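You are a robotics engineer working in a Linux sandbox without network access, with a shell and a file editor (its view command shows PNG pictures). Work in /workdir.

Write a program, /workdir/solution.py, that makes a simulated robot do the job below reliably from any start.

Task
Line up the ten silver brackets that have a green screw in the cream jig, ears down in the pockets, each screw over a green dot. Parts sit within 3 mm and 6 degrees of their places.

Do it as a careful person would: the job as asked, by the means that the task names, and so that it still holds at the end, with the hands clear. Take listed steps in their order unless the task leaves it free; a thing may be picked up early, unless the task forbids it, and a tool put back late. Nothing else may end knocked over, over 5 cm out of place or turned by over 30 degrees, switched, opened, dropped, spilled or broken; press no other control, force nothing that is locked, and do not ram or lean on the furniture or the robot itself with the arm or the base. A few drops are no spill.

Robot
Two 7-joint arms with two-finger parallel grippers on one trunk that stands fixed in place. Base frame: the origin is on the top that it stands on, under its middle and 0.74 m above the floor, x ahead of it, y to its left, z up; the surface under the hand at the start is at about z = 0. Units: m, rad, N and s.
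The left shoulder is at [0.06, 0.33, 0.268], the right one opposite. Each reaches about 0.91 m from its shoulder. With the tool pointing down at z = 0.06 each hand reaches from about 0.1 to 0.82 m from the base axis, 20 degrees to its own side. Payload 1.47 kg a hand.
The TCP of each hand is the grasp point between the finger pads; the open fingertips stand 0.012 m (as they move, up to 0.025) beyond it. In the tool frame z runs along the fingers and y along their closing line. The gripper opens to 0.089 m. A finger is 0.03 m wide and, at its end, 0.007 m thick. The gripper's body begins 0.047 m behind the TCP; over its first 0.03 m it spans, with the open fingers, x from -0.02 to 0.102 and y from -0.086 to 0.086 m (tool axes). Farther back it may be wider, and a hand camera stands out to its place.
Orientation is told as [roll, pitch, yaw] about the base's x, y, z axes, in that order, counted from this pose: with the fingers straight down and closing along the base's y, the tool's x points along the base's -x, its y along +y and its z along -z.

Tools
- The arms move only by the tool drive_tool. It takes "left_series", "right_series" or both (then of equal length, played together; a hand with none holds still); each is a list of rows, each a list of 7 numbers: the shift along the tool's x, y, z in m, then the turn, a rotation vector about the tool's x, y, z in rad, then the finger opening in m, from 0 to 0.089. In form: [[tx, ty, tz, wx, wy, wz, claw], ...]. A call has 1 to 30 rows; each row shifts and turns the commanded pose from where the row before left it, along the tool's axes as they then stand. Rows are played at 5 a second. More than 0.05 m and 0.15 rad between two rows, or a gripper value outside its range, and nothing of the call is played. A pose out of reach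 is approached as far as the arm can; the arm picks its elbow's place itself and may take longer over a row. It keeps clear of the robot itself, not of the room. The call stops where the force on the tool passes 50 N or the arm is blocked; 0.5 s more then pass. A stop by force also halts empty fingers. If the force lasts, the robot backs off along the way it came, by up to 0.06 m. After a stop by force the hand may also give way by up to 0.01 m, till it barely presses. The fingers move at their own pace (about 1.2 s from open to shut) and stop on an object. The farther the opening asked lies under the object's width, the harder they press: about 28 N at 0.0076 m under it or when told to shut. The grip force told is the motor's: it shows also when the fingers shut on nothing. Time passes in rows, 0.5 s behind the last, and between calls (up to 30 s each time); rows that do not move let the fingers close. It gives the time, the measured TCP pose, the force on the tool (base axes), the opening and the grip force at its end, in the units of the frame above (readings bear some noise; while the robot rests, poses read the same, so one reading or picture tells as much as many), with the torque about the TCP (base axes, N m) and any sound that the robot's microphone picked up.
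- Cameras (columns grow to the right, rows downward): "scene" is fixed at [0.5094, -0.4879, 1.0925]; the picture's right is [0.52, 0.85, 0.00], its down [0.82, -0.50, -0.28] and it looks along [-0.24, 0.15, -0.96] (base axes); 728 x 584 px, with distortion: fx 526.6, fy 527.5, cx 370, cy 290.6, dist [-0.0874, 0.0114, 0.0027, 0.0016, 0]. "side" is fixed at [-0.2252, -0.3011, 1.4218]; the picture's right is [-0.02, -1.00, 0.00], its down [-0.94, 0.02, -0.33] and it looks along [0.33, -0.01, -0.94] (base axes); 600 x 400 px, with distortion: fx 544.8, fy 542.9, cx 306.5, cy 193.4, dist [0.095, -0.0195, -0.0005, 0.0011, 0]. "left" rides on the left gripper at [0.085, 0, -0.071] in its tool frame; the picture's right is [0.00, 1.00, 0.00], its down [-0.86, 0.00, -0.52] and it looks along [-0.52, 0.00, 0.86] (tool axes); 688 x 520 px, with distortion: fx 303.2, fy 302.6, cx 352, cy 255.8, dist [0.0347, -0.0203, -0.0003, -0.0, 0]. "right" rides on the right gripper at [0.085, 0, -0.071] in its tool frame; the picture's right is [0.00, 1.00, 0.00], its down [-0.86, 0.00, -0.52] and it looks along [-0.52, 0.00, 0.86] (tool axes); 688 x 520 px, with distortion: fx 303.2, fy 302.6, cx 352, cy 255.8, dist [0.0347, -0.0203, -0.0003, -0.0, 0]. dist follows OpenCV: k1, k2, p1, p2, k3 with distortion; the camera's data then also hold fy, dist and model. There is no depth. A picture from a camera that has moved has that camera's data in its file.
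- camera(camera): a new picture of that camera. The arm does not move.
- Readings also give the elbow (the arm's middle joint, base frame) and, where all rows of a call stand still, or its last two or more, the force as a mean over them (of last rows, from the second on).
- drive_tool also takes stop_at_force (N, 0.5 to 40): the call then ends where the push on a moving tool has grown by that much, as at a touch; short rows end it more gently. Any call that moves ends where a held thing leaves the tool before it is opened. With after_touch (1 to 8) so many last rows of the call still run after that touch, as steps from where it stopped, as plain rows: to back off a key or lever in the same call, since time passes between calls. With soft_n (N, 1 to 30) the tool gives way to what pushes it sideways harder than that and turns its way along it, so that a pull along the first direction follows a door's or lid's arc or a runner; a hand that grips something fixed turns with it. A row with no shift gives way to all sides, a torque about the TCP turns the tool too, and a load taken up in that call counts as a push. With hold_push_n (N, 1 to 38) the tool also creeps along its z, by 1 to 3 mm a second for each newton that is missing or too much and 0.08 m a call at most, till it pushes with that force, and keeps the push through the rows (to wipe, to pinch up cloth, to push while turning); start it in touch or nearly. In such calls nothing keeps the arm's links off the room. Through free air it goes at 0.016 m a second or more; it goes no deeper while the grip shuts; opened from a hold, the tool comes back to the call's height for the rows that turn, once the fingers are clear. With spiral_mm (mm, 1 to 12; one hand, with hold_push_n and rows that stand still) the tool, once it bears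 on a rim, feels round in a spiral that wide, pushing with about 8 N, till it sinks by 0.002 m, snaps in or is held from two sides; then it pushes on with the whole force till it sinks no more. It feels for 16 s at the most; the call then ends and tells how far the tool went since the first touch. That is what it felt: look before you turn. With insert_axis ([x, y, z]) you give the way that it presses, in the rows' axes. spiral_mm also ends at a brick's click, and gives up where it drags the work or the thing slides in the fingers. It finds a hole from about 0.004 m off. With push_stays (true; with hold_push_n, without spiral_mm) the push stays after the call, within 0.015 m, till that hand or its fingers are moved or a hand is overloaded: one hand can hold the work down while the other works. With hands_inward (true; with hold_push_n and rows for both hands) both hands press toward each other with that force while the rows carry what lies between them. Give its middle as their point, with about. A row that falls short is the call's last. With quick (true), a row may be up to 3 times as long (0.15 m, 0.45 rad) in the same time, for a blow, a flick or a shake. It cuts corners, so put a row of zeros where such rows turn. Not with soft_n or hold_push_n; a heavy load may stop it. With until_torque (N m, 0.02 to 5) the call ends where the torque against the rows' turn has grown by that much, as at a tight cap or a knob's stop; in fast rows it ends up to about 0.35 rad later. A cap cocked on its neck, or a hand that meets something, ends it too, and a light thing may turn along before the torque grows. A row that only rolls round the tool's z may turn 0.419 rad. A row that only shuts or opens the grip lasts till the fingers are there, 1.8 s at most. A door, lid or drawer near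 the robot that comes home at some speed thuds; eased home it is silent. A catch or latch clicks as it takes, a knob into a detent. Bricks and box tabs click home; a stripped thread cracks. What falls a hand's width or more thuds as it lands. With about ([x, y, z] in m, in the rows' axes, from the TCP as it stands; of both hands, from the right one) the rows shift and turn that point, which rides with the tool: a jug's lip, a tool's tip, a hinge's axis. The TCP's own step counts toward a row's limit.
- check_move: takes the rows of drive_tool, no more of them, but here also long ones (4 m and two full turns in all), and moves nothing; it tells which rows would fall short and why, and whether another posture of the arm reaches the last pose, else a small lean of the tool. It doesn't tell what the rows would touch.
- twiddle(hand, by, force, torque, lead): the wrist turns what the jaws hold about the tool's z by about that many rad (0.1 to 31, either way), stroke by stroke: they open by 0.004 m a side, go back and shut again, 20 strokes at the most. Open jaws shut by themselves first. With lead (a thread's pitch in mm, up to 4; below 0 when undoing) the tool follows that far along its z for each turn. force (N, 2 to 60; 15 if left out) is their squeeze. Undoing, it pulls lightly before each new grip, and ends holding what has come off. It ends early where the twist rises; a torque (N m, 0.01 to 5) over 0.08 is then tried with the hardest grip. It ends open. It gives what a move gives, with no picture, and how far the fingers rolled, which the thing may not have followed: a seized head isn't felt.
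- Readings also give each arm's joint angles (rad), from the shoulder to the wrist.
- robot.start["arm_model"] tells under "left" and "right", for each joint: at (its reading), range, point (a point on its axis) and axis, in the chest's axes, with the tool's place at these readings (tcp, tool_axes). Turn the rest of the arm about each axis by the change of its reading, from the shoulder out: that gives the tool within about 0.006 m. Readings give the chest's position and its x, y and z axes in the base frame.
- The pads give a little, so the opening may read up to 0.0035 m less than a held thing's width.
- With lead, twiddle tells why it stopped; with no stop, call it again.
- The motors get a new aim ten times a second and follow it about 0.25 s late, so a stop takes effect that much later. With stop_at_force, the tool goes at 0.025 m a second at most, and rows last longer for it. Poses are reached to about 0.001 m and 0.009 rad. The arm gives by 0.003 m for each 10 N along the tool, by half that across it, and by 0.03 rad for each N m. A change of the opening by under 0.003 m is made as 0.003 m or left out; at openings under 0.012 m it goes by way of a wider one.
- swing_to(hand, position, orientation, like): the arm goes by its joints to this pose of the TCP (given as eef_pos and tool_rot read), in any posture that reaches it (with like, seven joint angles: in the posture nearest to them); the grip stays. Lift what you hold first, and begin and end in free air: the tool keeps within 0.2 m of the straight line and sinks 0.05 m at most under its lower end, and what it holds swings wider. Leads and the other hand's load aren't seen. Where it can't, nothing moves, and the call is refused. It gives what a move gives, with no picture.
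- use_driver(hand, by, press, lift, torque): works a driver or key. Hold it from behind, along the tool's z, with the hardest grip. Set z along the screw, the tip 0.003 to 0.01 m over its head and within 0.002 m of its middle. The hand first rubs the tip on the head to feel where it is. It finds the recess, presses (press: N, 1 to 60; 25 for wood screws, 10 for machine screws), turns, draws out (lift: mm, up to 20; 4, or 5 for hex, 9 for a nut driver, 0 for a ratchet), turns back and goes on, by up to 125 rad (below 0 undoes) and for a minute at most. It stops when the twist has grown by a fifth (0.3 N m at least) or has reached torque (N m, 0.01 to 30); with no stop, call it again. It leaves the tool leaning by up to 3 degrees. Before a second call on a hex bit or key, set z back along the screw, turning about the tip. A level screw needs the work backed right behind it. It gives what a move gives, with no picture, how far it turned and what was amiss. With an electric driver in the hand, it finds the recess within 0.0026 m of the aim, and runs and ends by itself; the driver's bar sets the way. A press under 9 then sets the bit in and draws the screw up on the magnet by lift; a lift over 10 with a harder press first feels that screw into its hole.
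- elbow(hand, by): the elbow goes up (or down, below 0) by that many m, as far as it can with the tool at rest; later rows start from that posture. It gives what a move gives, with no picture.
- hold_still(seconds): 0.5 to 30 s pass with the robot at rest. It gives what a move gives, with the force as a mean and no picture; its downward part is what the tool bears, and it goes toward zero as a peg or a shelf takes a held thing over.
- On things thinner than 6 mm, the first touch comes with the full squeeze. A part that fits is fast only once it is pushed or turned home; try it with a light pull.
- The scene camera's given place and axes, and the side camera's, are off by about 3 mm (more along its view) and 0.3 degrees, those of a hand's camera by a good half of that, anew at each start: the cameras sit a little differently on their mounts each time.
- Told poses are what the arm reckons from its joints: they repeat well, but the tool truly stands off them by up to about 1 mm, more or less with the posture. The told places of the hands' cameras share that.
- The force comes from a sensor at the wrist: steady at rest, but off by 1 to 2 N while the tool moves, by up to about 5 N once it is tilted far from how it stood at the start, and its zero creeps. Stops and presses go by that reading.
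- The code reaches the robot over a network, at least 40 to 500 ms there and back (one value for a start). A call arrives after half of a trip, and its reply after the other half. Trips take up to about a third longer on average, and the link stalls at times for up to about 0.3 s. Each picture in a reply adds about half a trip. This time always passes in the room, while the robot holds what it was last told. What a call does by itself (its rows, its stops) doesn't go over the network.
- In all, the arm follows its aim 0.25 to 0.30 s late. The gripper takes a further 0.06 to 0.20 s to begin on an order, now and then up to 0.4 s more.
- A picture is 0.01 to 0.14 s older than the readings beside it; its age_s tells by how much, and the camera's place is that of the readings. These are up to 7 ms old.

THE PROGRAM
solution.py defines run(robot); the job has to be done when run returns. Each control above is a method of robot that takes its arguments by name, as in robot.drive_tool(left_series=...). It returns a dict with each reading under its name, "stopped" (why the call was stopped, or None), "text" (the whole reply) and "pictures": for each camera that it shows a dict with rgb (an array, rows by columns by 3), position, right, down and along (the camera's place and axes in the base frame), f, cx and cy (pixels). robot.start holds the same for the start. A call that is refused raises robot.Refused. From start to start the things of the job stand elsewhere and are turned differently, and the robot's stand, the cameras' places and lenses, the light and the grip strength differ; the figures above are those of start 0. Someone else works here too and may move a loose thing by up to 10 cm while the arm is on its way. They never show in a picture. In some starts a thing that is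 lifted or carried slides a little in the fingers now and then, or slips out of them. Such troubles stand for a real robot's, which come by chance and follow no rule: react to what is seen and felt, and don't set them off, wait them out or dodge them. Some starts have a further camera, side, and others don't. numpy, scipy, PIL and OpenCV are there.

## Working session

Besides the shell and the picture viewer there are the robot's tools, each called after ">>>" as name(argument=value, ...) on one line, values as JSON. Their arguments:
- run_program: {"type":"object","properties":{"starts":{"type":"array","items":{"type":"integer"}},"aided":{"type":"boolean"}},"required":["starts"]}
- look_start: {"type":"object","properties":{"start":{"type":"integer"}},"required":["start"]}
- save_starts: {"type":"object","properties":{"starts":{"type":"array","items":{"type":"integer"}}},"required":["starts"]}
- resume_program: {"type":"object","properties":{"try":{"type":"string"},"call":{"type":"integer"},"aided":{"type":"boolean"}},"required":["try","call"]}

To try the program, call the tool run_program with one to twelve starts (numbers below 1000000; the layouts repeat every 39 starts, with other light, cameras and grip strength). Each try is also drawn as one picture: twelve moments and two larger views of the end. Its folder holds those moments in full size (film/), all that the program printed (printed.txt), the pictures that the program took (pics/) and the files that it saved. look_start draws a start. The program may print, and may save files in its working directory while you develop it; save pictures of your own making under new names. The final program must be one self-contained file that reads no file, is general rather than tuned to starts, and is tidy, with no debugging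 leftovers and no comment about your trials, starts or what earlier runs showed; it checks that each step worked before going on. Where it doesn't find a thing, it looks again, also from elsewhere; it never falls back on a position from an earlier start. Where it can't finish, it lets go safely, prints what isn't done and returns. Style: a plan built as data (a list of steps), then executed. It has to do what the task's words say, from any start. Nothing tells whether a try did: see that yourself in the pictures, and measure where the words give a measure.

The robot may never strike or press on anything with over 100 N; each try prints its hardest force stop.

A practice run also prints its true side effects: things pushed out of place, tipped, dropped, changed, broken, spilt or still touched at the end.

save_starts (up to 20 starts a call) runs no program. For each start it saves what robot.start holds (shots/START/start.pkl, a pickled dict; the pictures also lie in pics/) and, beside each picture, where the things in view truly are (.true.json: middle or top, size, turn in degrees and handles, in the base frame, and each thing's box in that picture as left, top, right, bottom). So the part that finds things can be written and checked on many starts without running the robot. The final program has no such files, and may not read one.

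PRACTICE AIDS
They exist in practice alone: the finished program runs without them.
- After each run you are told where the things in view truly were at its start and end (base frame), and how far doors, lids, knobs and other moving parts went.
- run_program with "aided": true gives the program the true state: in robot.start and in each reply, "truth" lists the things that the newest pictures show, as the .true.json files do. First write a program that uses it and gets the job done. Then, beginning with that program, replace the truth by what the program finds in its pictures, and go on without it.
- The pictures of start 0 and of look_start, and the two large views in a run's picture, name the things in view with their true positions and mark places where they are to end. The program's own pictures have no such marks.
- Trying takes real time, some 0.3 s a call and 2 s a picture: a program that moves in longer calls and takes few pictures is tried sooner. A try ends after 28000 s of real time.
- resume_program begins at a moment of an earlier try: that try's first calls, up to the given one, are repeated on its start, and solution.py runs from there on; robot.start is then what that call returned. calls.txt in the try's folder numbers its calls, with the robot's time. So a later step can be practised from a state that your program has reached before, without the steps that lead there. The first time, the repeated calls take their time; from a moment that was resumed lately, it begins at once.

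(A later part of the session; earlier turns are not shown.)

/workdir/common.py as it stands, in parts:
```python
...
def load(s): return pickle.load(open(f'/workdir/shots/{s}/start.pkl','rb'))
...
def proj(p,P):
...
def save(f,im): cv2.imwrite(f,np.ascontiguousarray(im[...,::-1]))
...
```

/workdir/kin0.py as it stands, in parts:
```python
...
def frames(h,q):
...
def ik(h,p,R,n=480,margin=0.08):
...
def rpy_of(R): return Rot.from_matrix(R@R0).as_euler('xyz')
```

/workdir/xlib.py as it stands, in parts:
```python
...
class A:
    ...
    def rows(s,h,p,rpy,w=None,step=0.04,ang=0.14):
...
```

View /workdir/v/a.png

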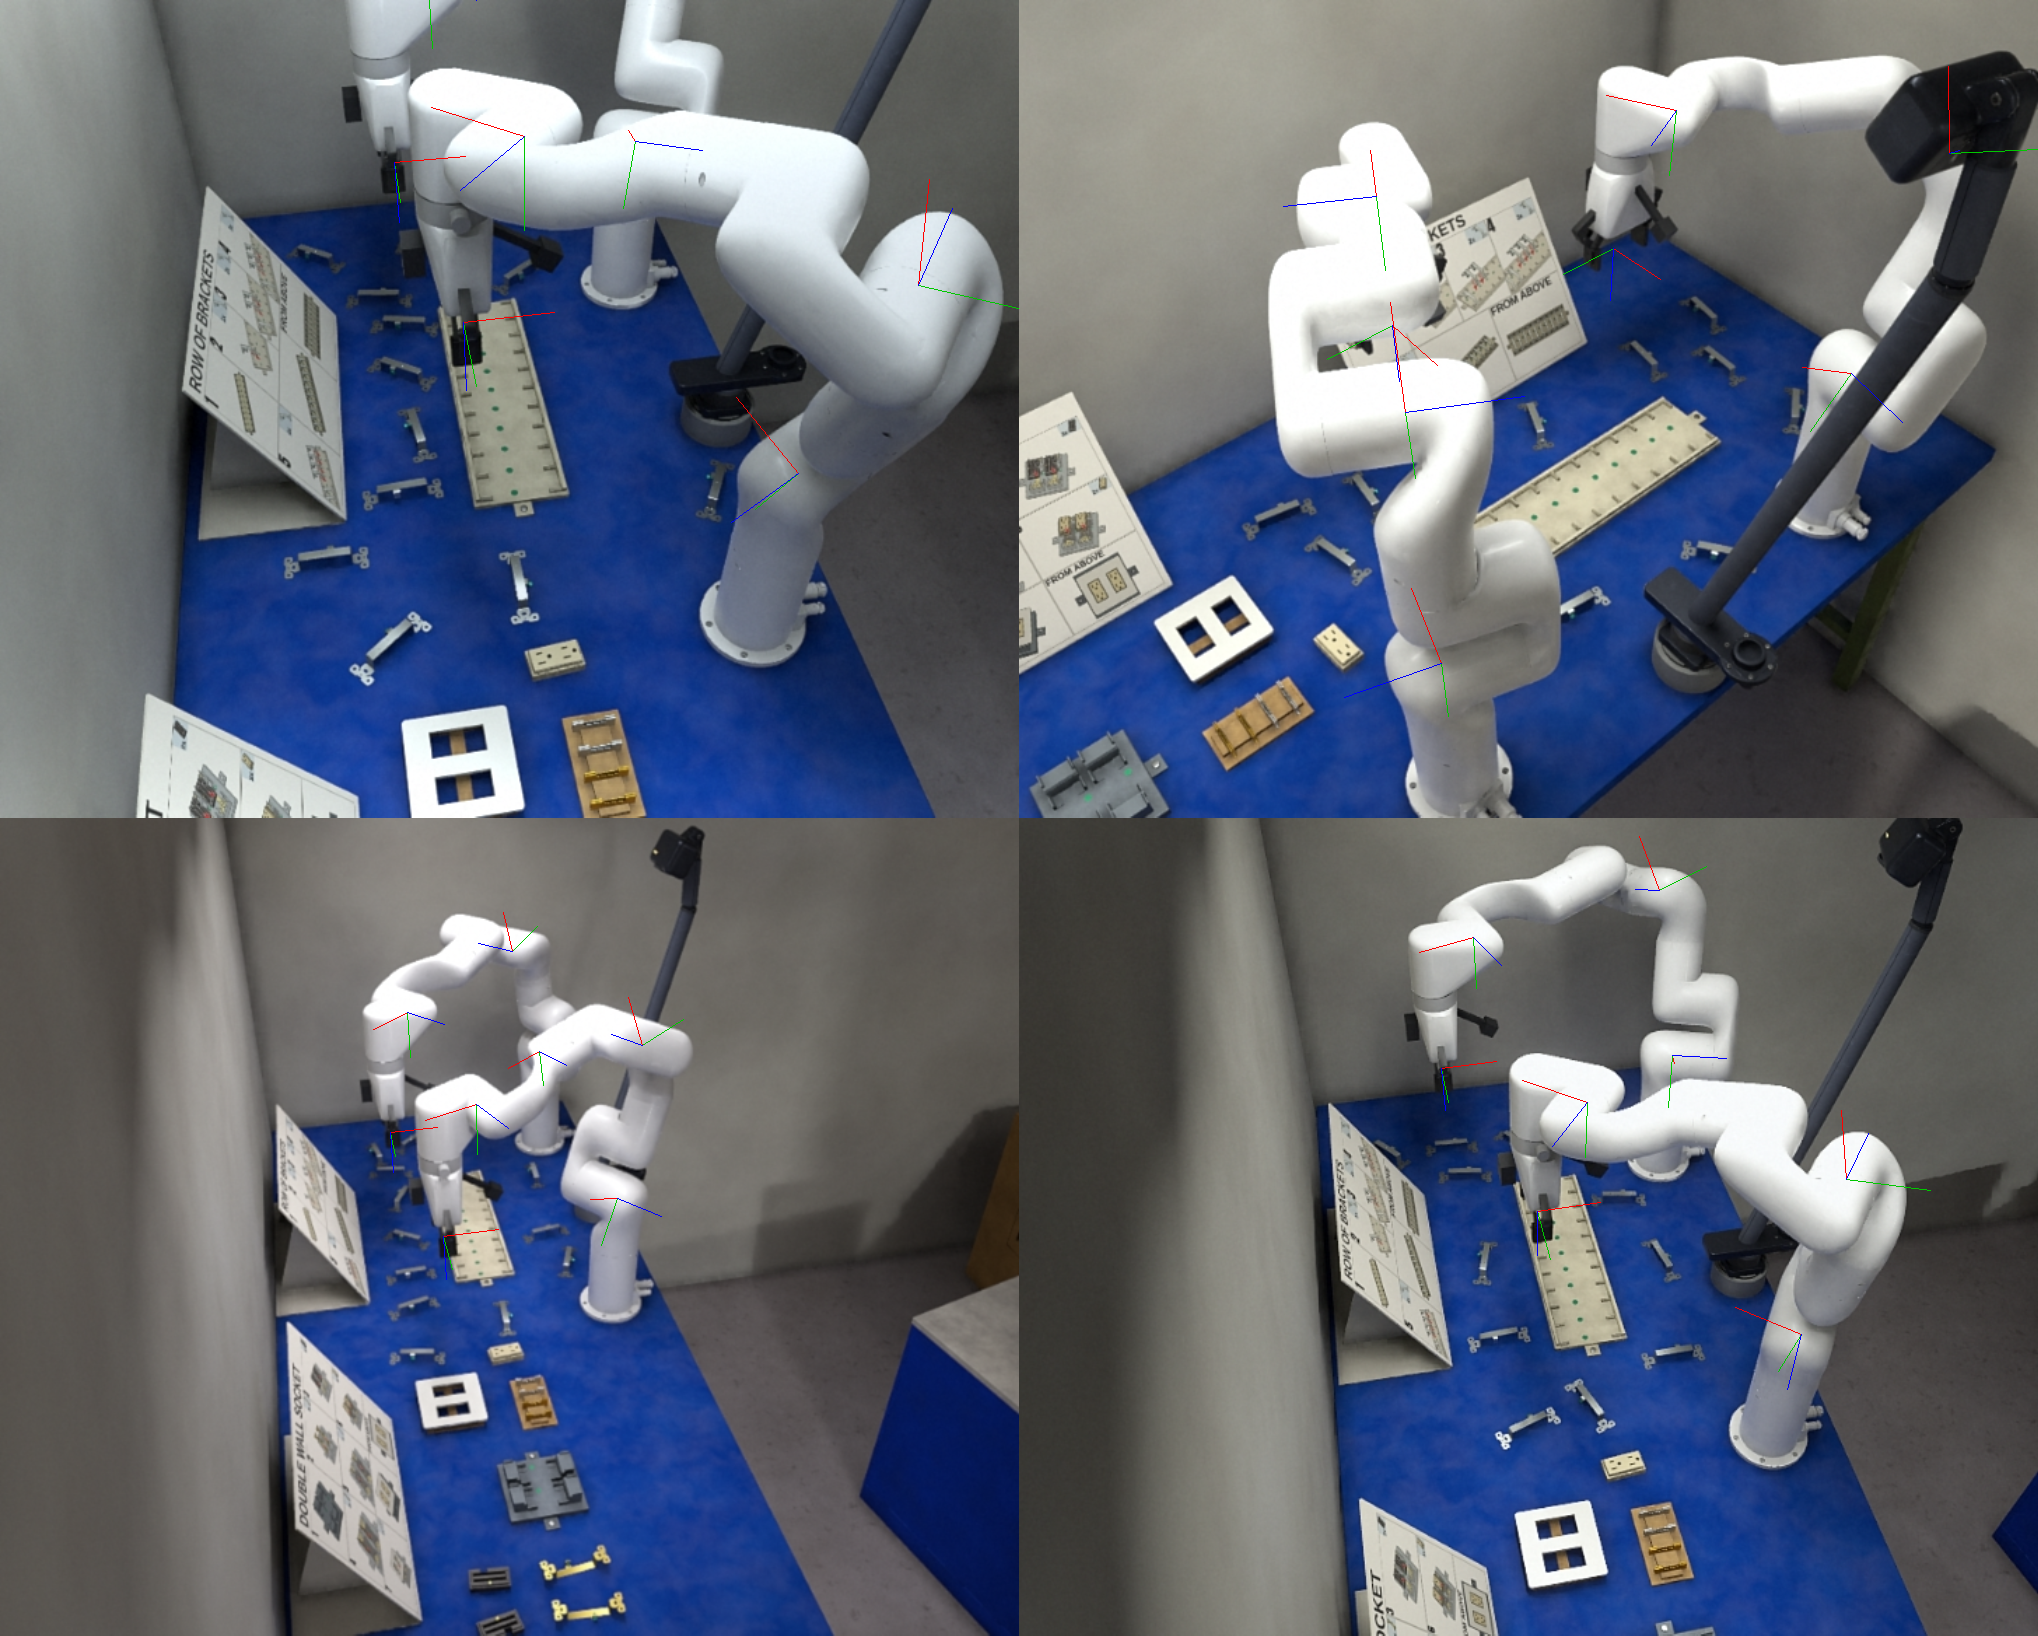

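```bash
cd /workdir; python3 - <<'E'
from common import *; from kin0 import *
rng=np.random.default_rng(1)
st=load(27); h='left'; q=np.array(st['left_joint angles'])
def safe(Q):
    F=frames(h,Q); P=F[:,3:,:3,3]
    cam=F[:,8,:3,3]+F[:,8,:3,0]*0.09-F[:,8,:3,2]*0.07
    P=np.concatenate([P,cam[:,None]],1)
    ok=(P[...,2]>0.17).all(1)&(P[...,0]<0.47).all(1)&(P[...,1]>-0.03).all(1)&(P[...,1]<0.75).all(1)
    ok&=(np.hypot(P[:,2:,0]-0.06,P[:,2:,1]-0.33)>0.2).all(1)&(np.hypot(P[...,0]+0.03,P[...,1])>0.22).all(1)
    return ok
out=[]
tries=0
while len(out)<36 and tries<100000:
    tries+=1
    p=rng.uniform([0.2,-0.02,0.17],[0.45,0.25,0.4])
    R=Rot.from_euler('ZYZ',[rng.uniform(-3.14,3.14),rng.uniform(0.8,1.9),rng.uniform(-3.14,3.14)]).as_matrix()
    Q=ik(h,p,R)
    if not len(Q): continue
    Q=Q[safe(Q)]
    if not len(Q): continue
    c=Q[rng.integers(len(Q))]
    if safe(np.linspace(q,c,30)[(3 if not out else 0):]).all(): out.append(c); q=c
print(len(out),tries); np.set_printoptions(precision=2,suppress=True); print(np.array(out)[:6])
open('solution.py','w').write(open('kin0.py').read()+f'''
QS={np.round(out,4).tolist()}
def run(robot):
    import pickle
    log=[]; np.set_printoptions(precision=3,suppress=True); t0=0
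    for q in QS:
        T=frames('left',q)[0,-1]
        try: L=robot.swing_to(hand='left',position=T[:3,3].tolist(),orientation=rpy_of(T[:3,:3]).tolist(),like=q)
        except robot.Refused as e: print('refused',e); continue
        print(np.array(L['left_joint angles'])-q,np.array(L['left_eef_pos'])-T[:3,3],L['stopped'],round(L['time']-t0,1)); t0=L['time']
        P={{c:robot.camera(camera=c)['pictures'][c] for c in('scene','side')}}
        log.append((L,P))
    print(L['text'])
    pickle.dump(log,open('log.pkl','wb'))
''')
E
```

```text
36 777
[[ 1.58 -1.13 -1.39  2.26  0.39  1.22 -2.88]
 [ 2.85 -1.78 -1.65  2.03  0.44  2.31 -2.43]
 [ 2.69 -1.44 -1.96  2.79  1.83  2.9   2.01]
 [ 2.77 -1.89 -1.45  1.88  0.5   2.33  0.97]
 [ 2.12 -1.36 -1.7   2.34  0.06  1.4  -1.56]
 [ 0.21  1.    0.74  1.78  0.32  2.85  1.84]]
```

>>> run_program(starts=[27], aided=true)

```text
start 27: the program ran to its end; ended at 131 s after 86 calls; force stops 0; side effects: none; picture: runs/004_start27/film.png
truly, at the start (base frame, m): zinc bracket middle [0.132, 0.049, 0.01], turned -82.0 degrees; zinc bracket middle [0.341, 0.237, 0.01], turned -98.0 degrees; zinc bracket middle [0.444, 0.297, 0.01], turned -66.0 degrees; zinc bracket middle [0.474, 0.142, 0.01], turned -176.0 degrees; zinc bracket middle [0.139, 0.204, 0.01], turned 16.0 degrees; zinc bracket middle [0.076, -0.202, 0.01], turned 118.0 degrees; zinc bracket middle [0.388, -0.17, 0.01], turned -117.0 degrees; zinc bracket middle [0.462, -0.557, 0.01], turned -45.0 degrees; zinc bracket middle [0.292, -0.449, 0.01], turned -37.0 degrees; zinc bracket middle [0.158, -0.442, 0.01], turned 92.0 degrees; bare zinc bracket middle [0.405, 0.058, 0.01], turned 3.0 degrees; bare zinc bracket middle [0.405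, -0.357, 0.01], turned 171.0 degrees; leaflet middle [0.592, -0.115, 0.133], turned -92.0 degrees; socket face middle [0.255, 0.343, 0.009], turned 5.0 degrees; wall plate middle [0.38, 0.458, 0.021], turned -90.0 degrees; tinned contact middle [0.23, 0.433, 0.015], turned 0.0 degrees
truly, at the end (base frame, m): zinc bracket middle [0.132, 0.049, 0.01], turned -82.0 degrees; zinc bracket middle [0.341, 0.237, 0.01], turned -98.0 degrees; zinc bracket middle [0.444, 0.297, 0.01], turned -66.0 degrees; zinc bracket middle [0.474, 0.142, 0.01], turned -176.0 degrees; zinc bracket middle [0.139, 0.204, 0.01], turned 16.0 degrees; zinc bracket middle [0.076, -0.202, 0.01], turned 118.0 degrees; zinc bracket middle [0.388, -0.17, 0.01], turned -117.0 degrees; zinc bracket middle [0.462, -0.557, 0.01], turned -45.0 degrees; zinc bracket middle [0.292, -0.449, 0.01], turned -37.0 degrees; zinc bracket middle [0.158, -0.442, 0.01], turned 92.0 degrees; bare zinc bracket middle [0.405, -0.357, 0.01], turned 171.0 degrees; leaflet middle [0.592, -0.115, 0.133], turned -92.0 degrees; bare zinc bracket middle [0.405, 0.058, 0.01], turned 3.0 degrees
004  0.065  0.017 -0.082] [ 0. -0. -0.] None 8.3
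refused it found no way there; nothing moved
refused it found no way there; nothing moved
refused it found no way there; nothing moved
[-0.04   0.262 -0.05   0.001  0.243  0.004 -0.221] [-0. -0.  0.] None 4.6
refused it found no way there; nothing moved
[ 0.002  0.003 -0.003 -0.    -0.     0.001 -0.005] [ 0. -0. -0.] None 5.0
refused it found no way there; nothing moved
[-2.025  2.047  1.935 -0.129  1.491  1.254  5.402] [ 0.  0. -0.] None 5.8
[-0.016 -0.047  0.019  0.006 -0.027 -0.025  0.036] [-0.    -0.    -0.001] None 6.8
[-0.03   0.087  0.037  0.012 -0.     0.064  0.065] [-0.  0. -0.] None 4.4
[ 0.503  1.472 -1.043 -0.13   1.045  0.927 -0.879] [-0. -0. -0.] None 5.6
[-1.215  0.853  0.888  0.342 -1.041  1.517  1.573] [ 0.  0. -0.] None 5.0
refused it found no way there; nothing moved
[ 0.06  -0.054 -0.092  0.009  0.016 -0.038 -0.057] [-0.  0.  0.] None 5.3
refused it found no way there; nothing moved
[-0.019 -0.049 -0.001  0.003 -0.061 -0.004 -0.111] [-0. -0. -0.] None 4.1
[-0.009 -0.029  0.017 -0.002  0.022 -0.011  0.024] [-0.001 -0.    -0.   ] None 5.5
[-0.008 -0.117  0.005 -0.015  0.123 -0.097  0.081] [-0.001  0.    -0.001] None 5.1
[ 0.125 -0.047 -0.162  0.013  0.018 -0.044 -0.092] [0. 0. 0.] None 7.8
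[ 0.01  -0.044 -0.021 -0.003  0.037  0.015 -0.04 ] [-0.001 -0.001 -0.001] None 4.4
[ 0.047  0.043 -0.033  0.007 -0.032 -0.034  0.026] [-0. -0. -0.] None 3.2
[-0.002  0.018 -0.01   0.    -0.038  0.001  0.025] [-0. -0. -0.] None 4.9
[ 0.005 -0.034 -0.015 -0.002  0.014  0.018 -0.021] [-0.  0.  0.] None 4.1
[ 0.023  0.033 -0.02  -0.004 -0.006 -0.029 -0.018] [-0. -0. -0.] None 4.3
[-0.002 -0.01  -0.001  0.001  0.012  0.002 -0.012] [-0. -0.  0.] None 4.6
[ 2.254 -2.369 -2.133  0.194 -0.112  0.832  1.293] [-0. -0.  0.] None 6.0
time: 129.5
left_eef_pos: [0.3703, 0.0622, 0.3672]
left_tool_rot: [-2.019, 0.442, 0.37]
left_ft_force: [-0.2, 0.0, -0.1]
left_ft_torque: [0.0, 0.01, 0.03]
left_width: 0.0888
left_grasp_force: 0.0
left_joint angles: [0.813, -0.635, -0.419, 2.99, 2.524, 1.223, 2.255]
left_elbow: [-0.0169, 0.443, 0.5322]
right_eef_pos: [0.42, -0.2753, 0.3129]
right_tool_rot: [0.0, 0.0, 0.0]
right_ft_force: [-0.1, -0.2, 0.3]
right_ft_torque: [0.02, -0.02, 0.0]
right_width: 0.0888
right_grasp_force: 0.0
right_joint angles: [1.496, -0.841, -0.915, 2.133, -0.632, 1.6, -2.381]
right_elbow: [0.087, -0.5301, 0.4872]
chest position: [0.0, -0.0, 0.2681]
chest axes: [[1.0, 0.0, 0.0], [0.0, 1.0, 0.0], [0.0, 0.0, 1.0]]
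```

```bash
cd /workdir; ls runs; cat runs/*start27/printed.txt | cut -c1-220 | head -40
```

```text
003_start2
004_start27
[ 0.006 -0.006 -0.003 -0.003 -0.005  0.     0.001] [ 0.    -0.001 -0.001] None 2.3
refused it found no way there; nothing moved
refused it found no way there; nothing moved
refused it found no way there; nothing moved
[-0.002 -0.007  0.002  0.002 -0.006 -0.002  0.005] [-0.001 -0.     0.   ] None 5.2
refused it found no way there; nothing moved
[ 0.021 -0.035 -0.026 -0.005  0.021  0.03  -0.019] [0.001 0.    0.   ] None 7.0
[ 0.028 -0.014 -0.03  -0.002  0.005  0.013 -0.015] [-0.  0. -0.] None 4.4
[-0.005 -0.001  0.005  0.001  0.002 -0.001 -0.004] [ 0. -0. -0.] None 5.8
[-0.017  0.096 -0.016 -0.004  0.065  0.017 -0.082] [ 0. -0. -0.] None 8.3
refused it found no way there; nothing moved
refused it found no way there; nothing moved
refused it found no way there; nothing moved
[-0.04   0.262 -0.05   0.001  0.243  0.004 -0.221] [-0. -0.  0.] None 4.6
refused it found no way there; nothing moved
[ 0.002  0.003 -0.003 -0.    -0.     0.001 -0.005] [ 0. -0. -0.] None 5.0
refused it found no way there; nothing moved
[-2.025  2.047  1.935 -0.129  1.491  1.254  5.402] [ 0.  0. -0.] None 5.8
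[-0.016 -0.047  0.019  0.006 -0.027 -0.025  0.036] [-0.    -0.    -0.001] None 6.8
[-0.03   0.087  0.037  0.012 -0.     0.064  0.065] [-0.  0. -0.] None 4.4
[ 0.503  1.472 -1.043 -0.13   1.045  0.927 -0.879] [-0. -0. -0.] None 5.6
[-1.215  0.853  0.888  0.342 -1.041  1.517  1.573] [ 0.  0. -0.] None 5.0
refused it found no way there; nothing moved
[ 0.06  -0.054 -0.092  0.009  0.016 -0.038 -0.057] [-0.  0.  0.] None 5.3
refused it found no way there; nothing moved
[-0.019 -0.049 -0.001  0.003 -0.061 -0.004 -0.111] [-0. -0. -0.] None 4.1
[-0.009 -0.029  0.017 -0.002  0.022 -0.011  0.024] [-0.001 -0.    -0.   ] None 5.5
[-0.008 -0.117  0.005 -0.015  0.123 -0.097  0.081] [-0.001  0.    -0.001] None 5.1
[ 0.125 -0.047 -0.162  0.013  0.018 -0.044 -0.092] [0. 0. 0.] None 7.8
[ 0.01  -0.044 -0.021 -0.003  0.037  0.015 -0.04 ] [-0.001 -0.001 -0.001] None 4.4
[ 0.047  0.043 -0.033  0.007 -0.032 -0.034  0.026] [-0. -0. -0.] None 3.2
[-0.002  0.018 -0.01   0.    -0.038  0.001  0.025] [-0. -0. -0.] None 4.9
[ 0.005 -0.034 -0.015 -0.002  0.014  0.018 -0.021] [-0.  0.  0.] None 4.1
[ 0.023  0.033 -0.02  -0.004 -0.006 -0.029 -0.018] [-0. -0. -0.] None 4.3
[-0.002 -0.01  -0.001  0.001  0.012  0.002 -0.012] [-0. -0.  0.] None 4.6
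[ 2.254 -2.369 -2.133  0.194 -0.112  0.832  1.293] [-0. -0.  0.] None 6.0
time: 129.5
left_eef_pos: [0.3703, 0.0622, 0.3672]
left_tool_rot: [-2.019, 0.442, 0.37]
left_ft_force: [-0.2, 0.0, -0.1]
```

```bash
cd /workdir; cat > carve.py <<'E'
from common import *; from kin0 import *
log=pickle.load(open('runs/004_start27/log.pkl','rb'))
def blue(rgb):
    f=cv2.GaussianBlur(rgb.astype(np.float32),(0,0),0.6); 
    return ((f[...,2]-f[...,0])/(f[...,2]+f[...,0]+10)>0.38)&(f[...,2]>45)
views=[]
for L,P in log:
    for c,p in P.items(): views.append((p,blue(p['rgb']),{h:frames(h,L[h+'_joint angles'])[0] for h in ('left',)},1))
for s in range(39):
    st=load(s)
    for c in('scene','side'):
        p=st['pictures'][c]; views.append((p,blue(p['rgb']),{h:frames(h,st[h+'_joint angles'])[0] for h in('left','right')},1))
box={0:(-.12,.1,-.1,.1,-.268,-.08),1:(-.1,.1,-.14,.14,-.13,.1),2:(-.1,.1,-.22,.08,-.14,.14),3:(-.08,.13,-.14,.14,-.13,.08),4:(-.08,.16,-.2,.08,-.14,.14),5:(-.08,.08,-.14,.14,-.2,.08),6:(-.08,.14,-.08,.11,-.1,.1),8:(-.09,.14,-.12,.12,-.19,.04),'m':(-.3,.14,-.12,.12,0,.9)}
out={}
for k,b in box.items():
    r=0.004 if k!='m' else 0.005
    G=np.stack(np.meshgrid(*[np.arange(b[2*i],b[2*i+1],r) for i in range(3)],indexing='ij'),-1); sh=G.shape[:3]; G=G.reshape(-1,3)
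    cnt=np.zeros(len(G))
    for p,m,F,w in views:
        for h in (F if k!='m' else ['x']):
            idx=np.nonzero(cnt<4)[0]
            T=F[h][k] if k!='m' else np.eye(4)
            uv=np.round(proj(p,G[idx]@T[:3,:3].T+T[:3,3])).astype(int)
            ok=(uv[:,0]>=0)&(uv[:,1]>=0)&(uv[:,0]<m.shape[1])&(uv[:,1]<m.shape[0])
            cnt[idx[ok]]+=m[uv[ok,1],uv[ok,0]]
    out[k]=(b,r,(cnt<4).reshape(sh))
pickle.dump(out,open('hull.pkl','wb'))
E
time python3 carve.py
cat > showhull.py <<'E'
from common import *
import sys
def show(keys,SP=None):
    out=pickle.load(open('hull.pkl','rb')); rows=[]
    for k in keys:
        b,r,V=out[k]; tiles=[]; sc=1400 if k!='m' else 480
        for ax,(i,j) in ((2,(0,1)),(1,(0,2)),(0,(1,2))):
            im=np.zeros((480,480,3),np.uint8); n=V.sum(ax); c=[(b[2*a]+b[2*a+1])/2 for a in range(3)]
            f=lambda a,bb:(int(round(240+(a-c[i])*sc)),int(round(240-(bb-c[j])*sc)))
            for u,v in zip(*np.nonzero(n)):
                a,bb=b[2*i]+u*r,b[2*j]+v*r; g=int(min(255,70+n[u,v]*5)); cv2.rectangle(im,f(a-r/2,bb-r/2),f(a+r/2,bb+r/2),(g,g,g),-1)
            for t in np.arange(-.9,.95,.05 if k!='m' else 0.1):
                col=(255,0,0) if abs(t)<1e-6 else (90,90,0)
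                cv2.line(im,f(t,-1),f(t,1),col,1); cv2.line(im,f(-1,t),f(1,t),col,1)
                cv2.putText(im,str(int(round(t*100))),(f(t,0)[0],475),0,.4,(0,255,255)); cv2.putText(im,str(int(round(t*100))),(0,f(0,t)[1]),0,.4,(0,255,255))
            if SP and k in SP:
                for s in SP[k]: cv2.circle(im,f(s[i],s[j]),int(s[3]*sc),(0,255,0),1)
            cv2.putText(im,f'{k}: {"xyz"[i]}-{"xyz"[j]}',(30,20),0,.6,(0,255,0),2); tiles.append(im)
        rows.append(np.hstack(tiles))
    save('v/a.png',np.vstack(rows))
if __name__=='__main__': show([int(a) if a!='m' else a for a in sys.argv[1:]])
E
python3 showhull.py 1 2 3 4; cp v/a.png v/b.png; python3 showhull.py 5 6 8 m
```

```text
real	0m9.451s
user	0m14.787s
sys	0m1.986s
```

View /workdir/v/b.png

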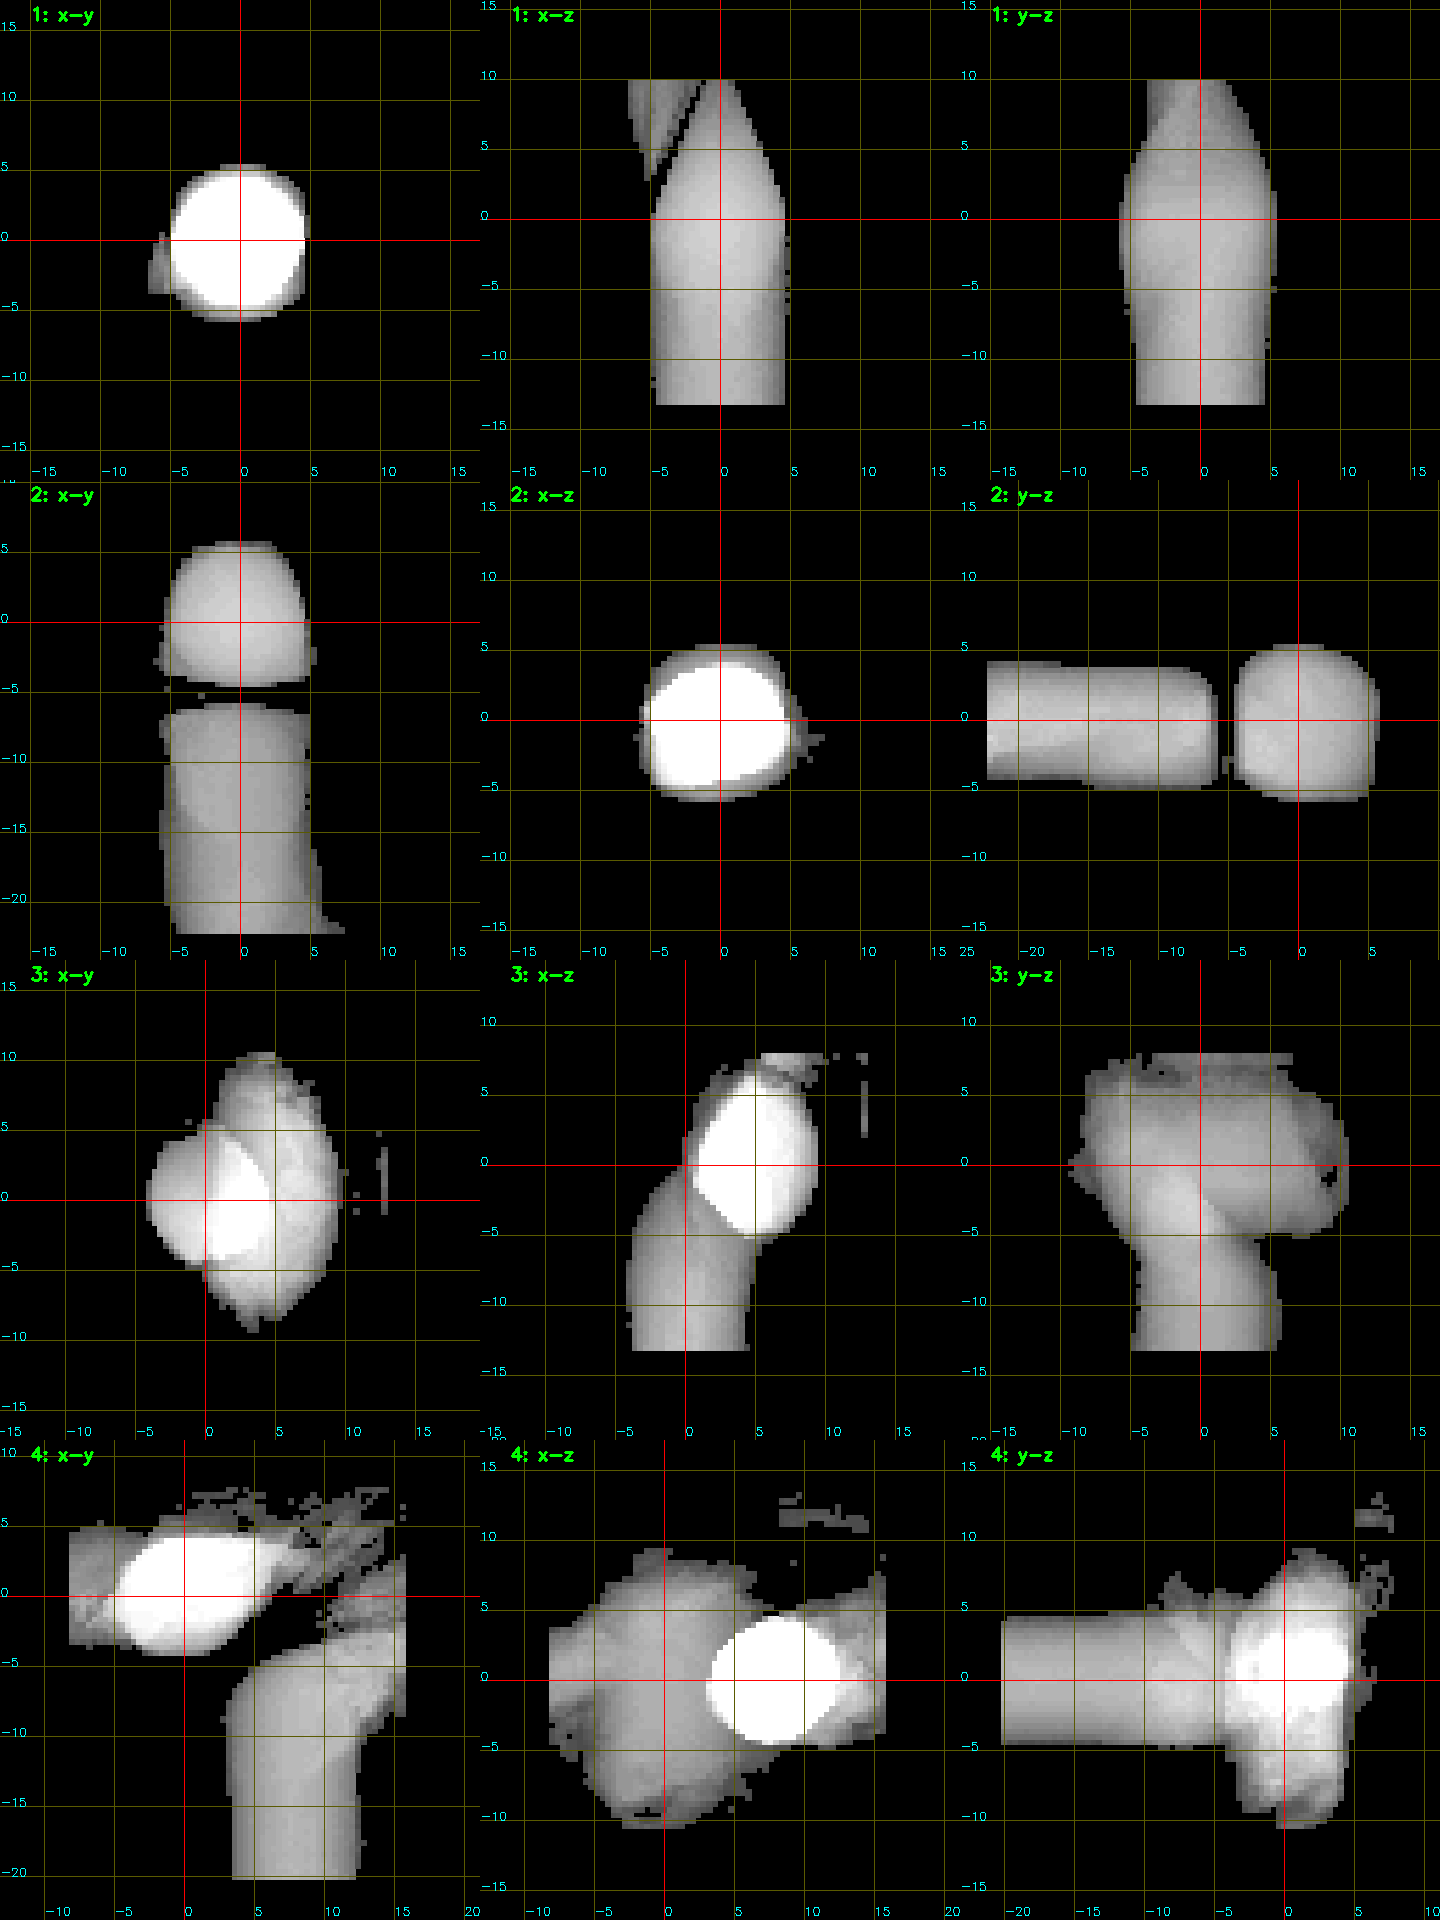

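View /workdir/v/a.png

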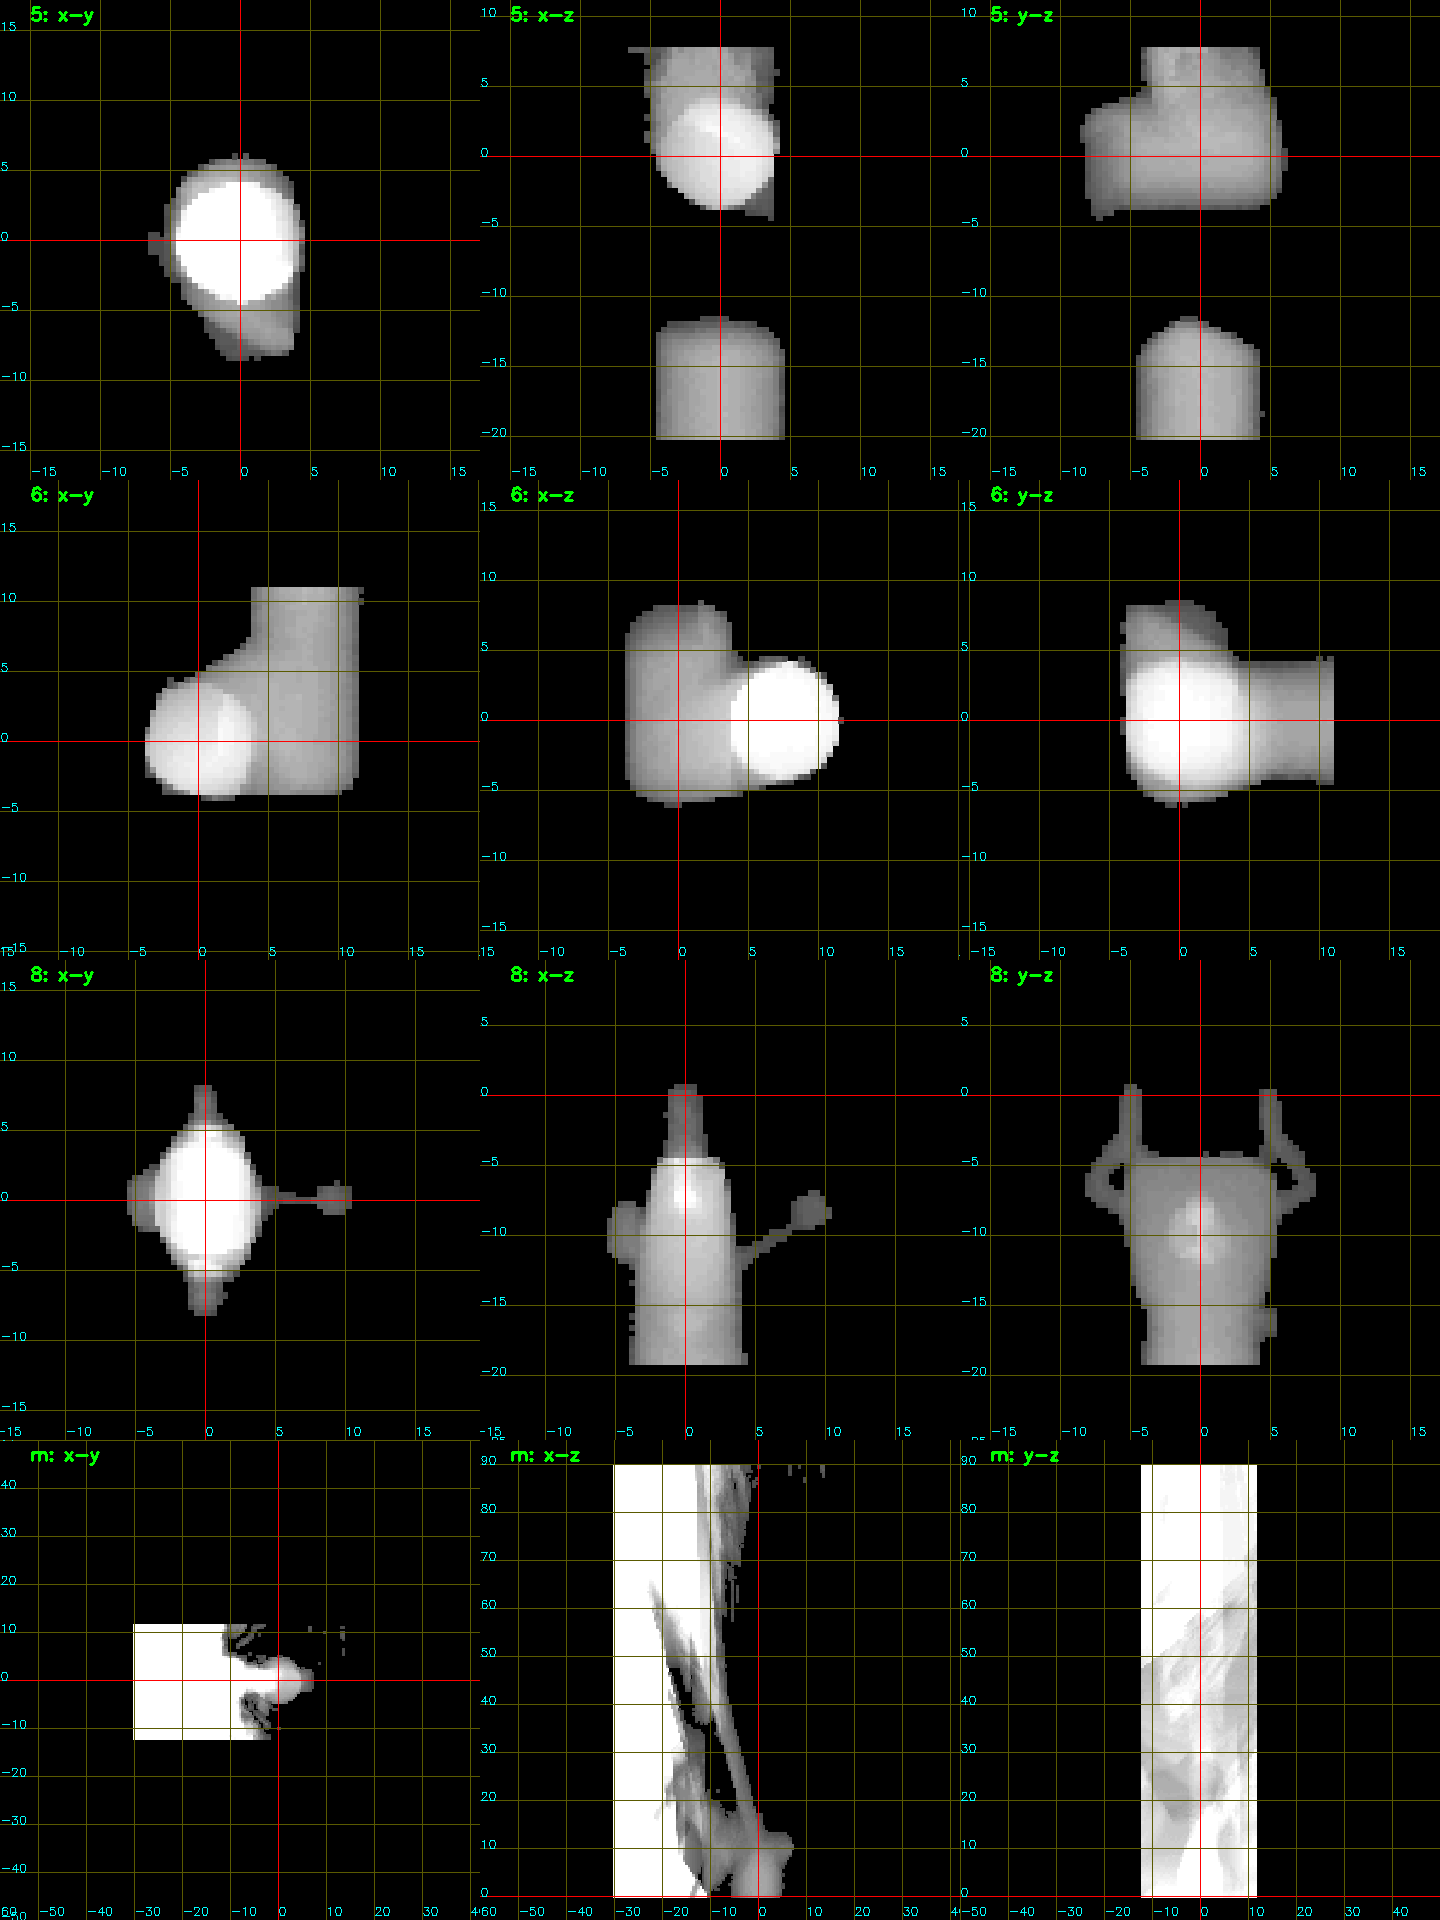

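```bash
cd /workdir; python3 - <<'E'
s=open('carve.py').read()
s=s.replace("            uv=np.round","            if h=='left': T=T@np.diag([1,1,-1,1] if k in(2,4,6) else [1,-1,1,1])\n            uv=np.round")
s=s.replace("'m':(-.3,.14,-.12,.12,0,.9)","'m':(-.12,.14,-.12,.12,0,.3)").replace("r=0.004 if k!='m' else 0.005","r=0.004")
open('carve.py','w').write(s)
s=open('showhull.py').read().replace("1400 if k!='m' else 480","1400").replace(".05 if k!='m' else 0.1",".05").replace("save('v/a.png',np.vstack(rows))","save('v/a.png',cv2.resize(np.vstack([np.hstack(rows[i:i+2]) for i in range(0,len(rows),2)]),None,fx=.7,fy=.7,interpolation=cv2.INTER_AREA))")
open('showhull.py','w').write(s)
E
python3 carve.py; python3 showhull.py 0 1 2 3 4 5 6 m
```

```text
(no output)
```

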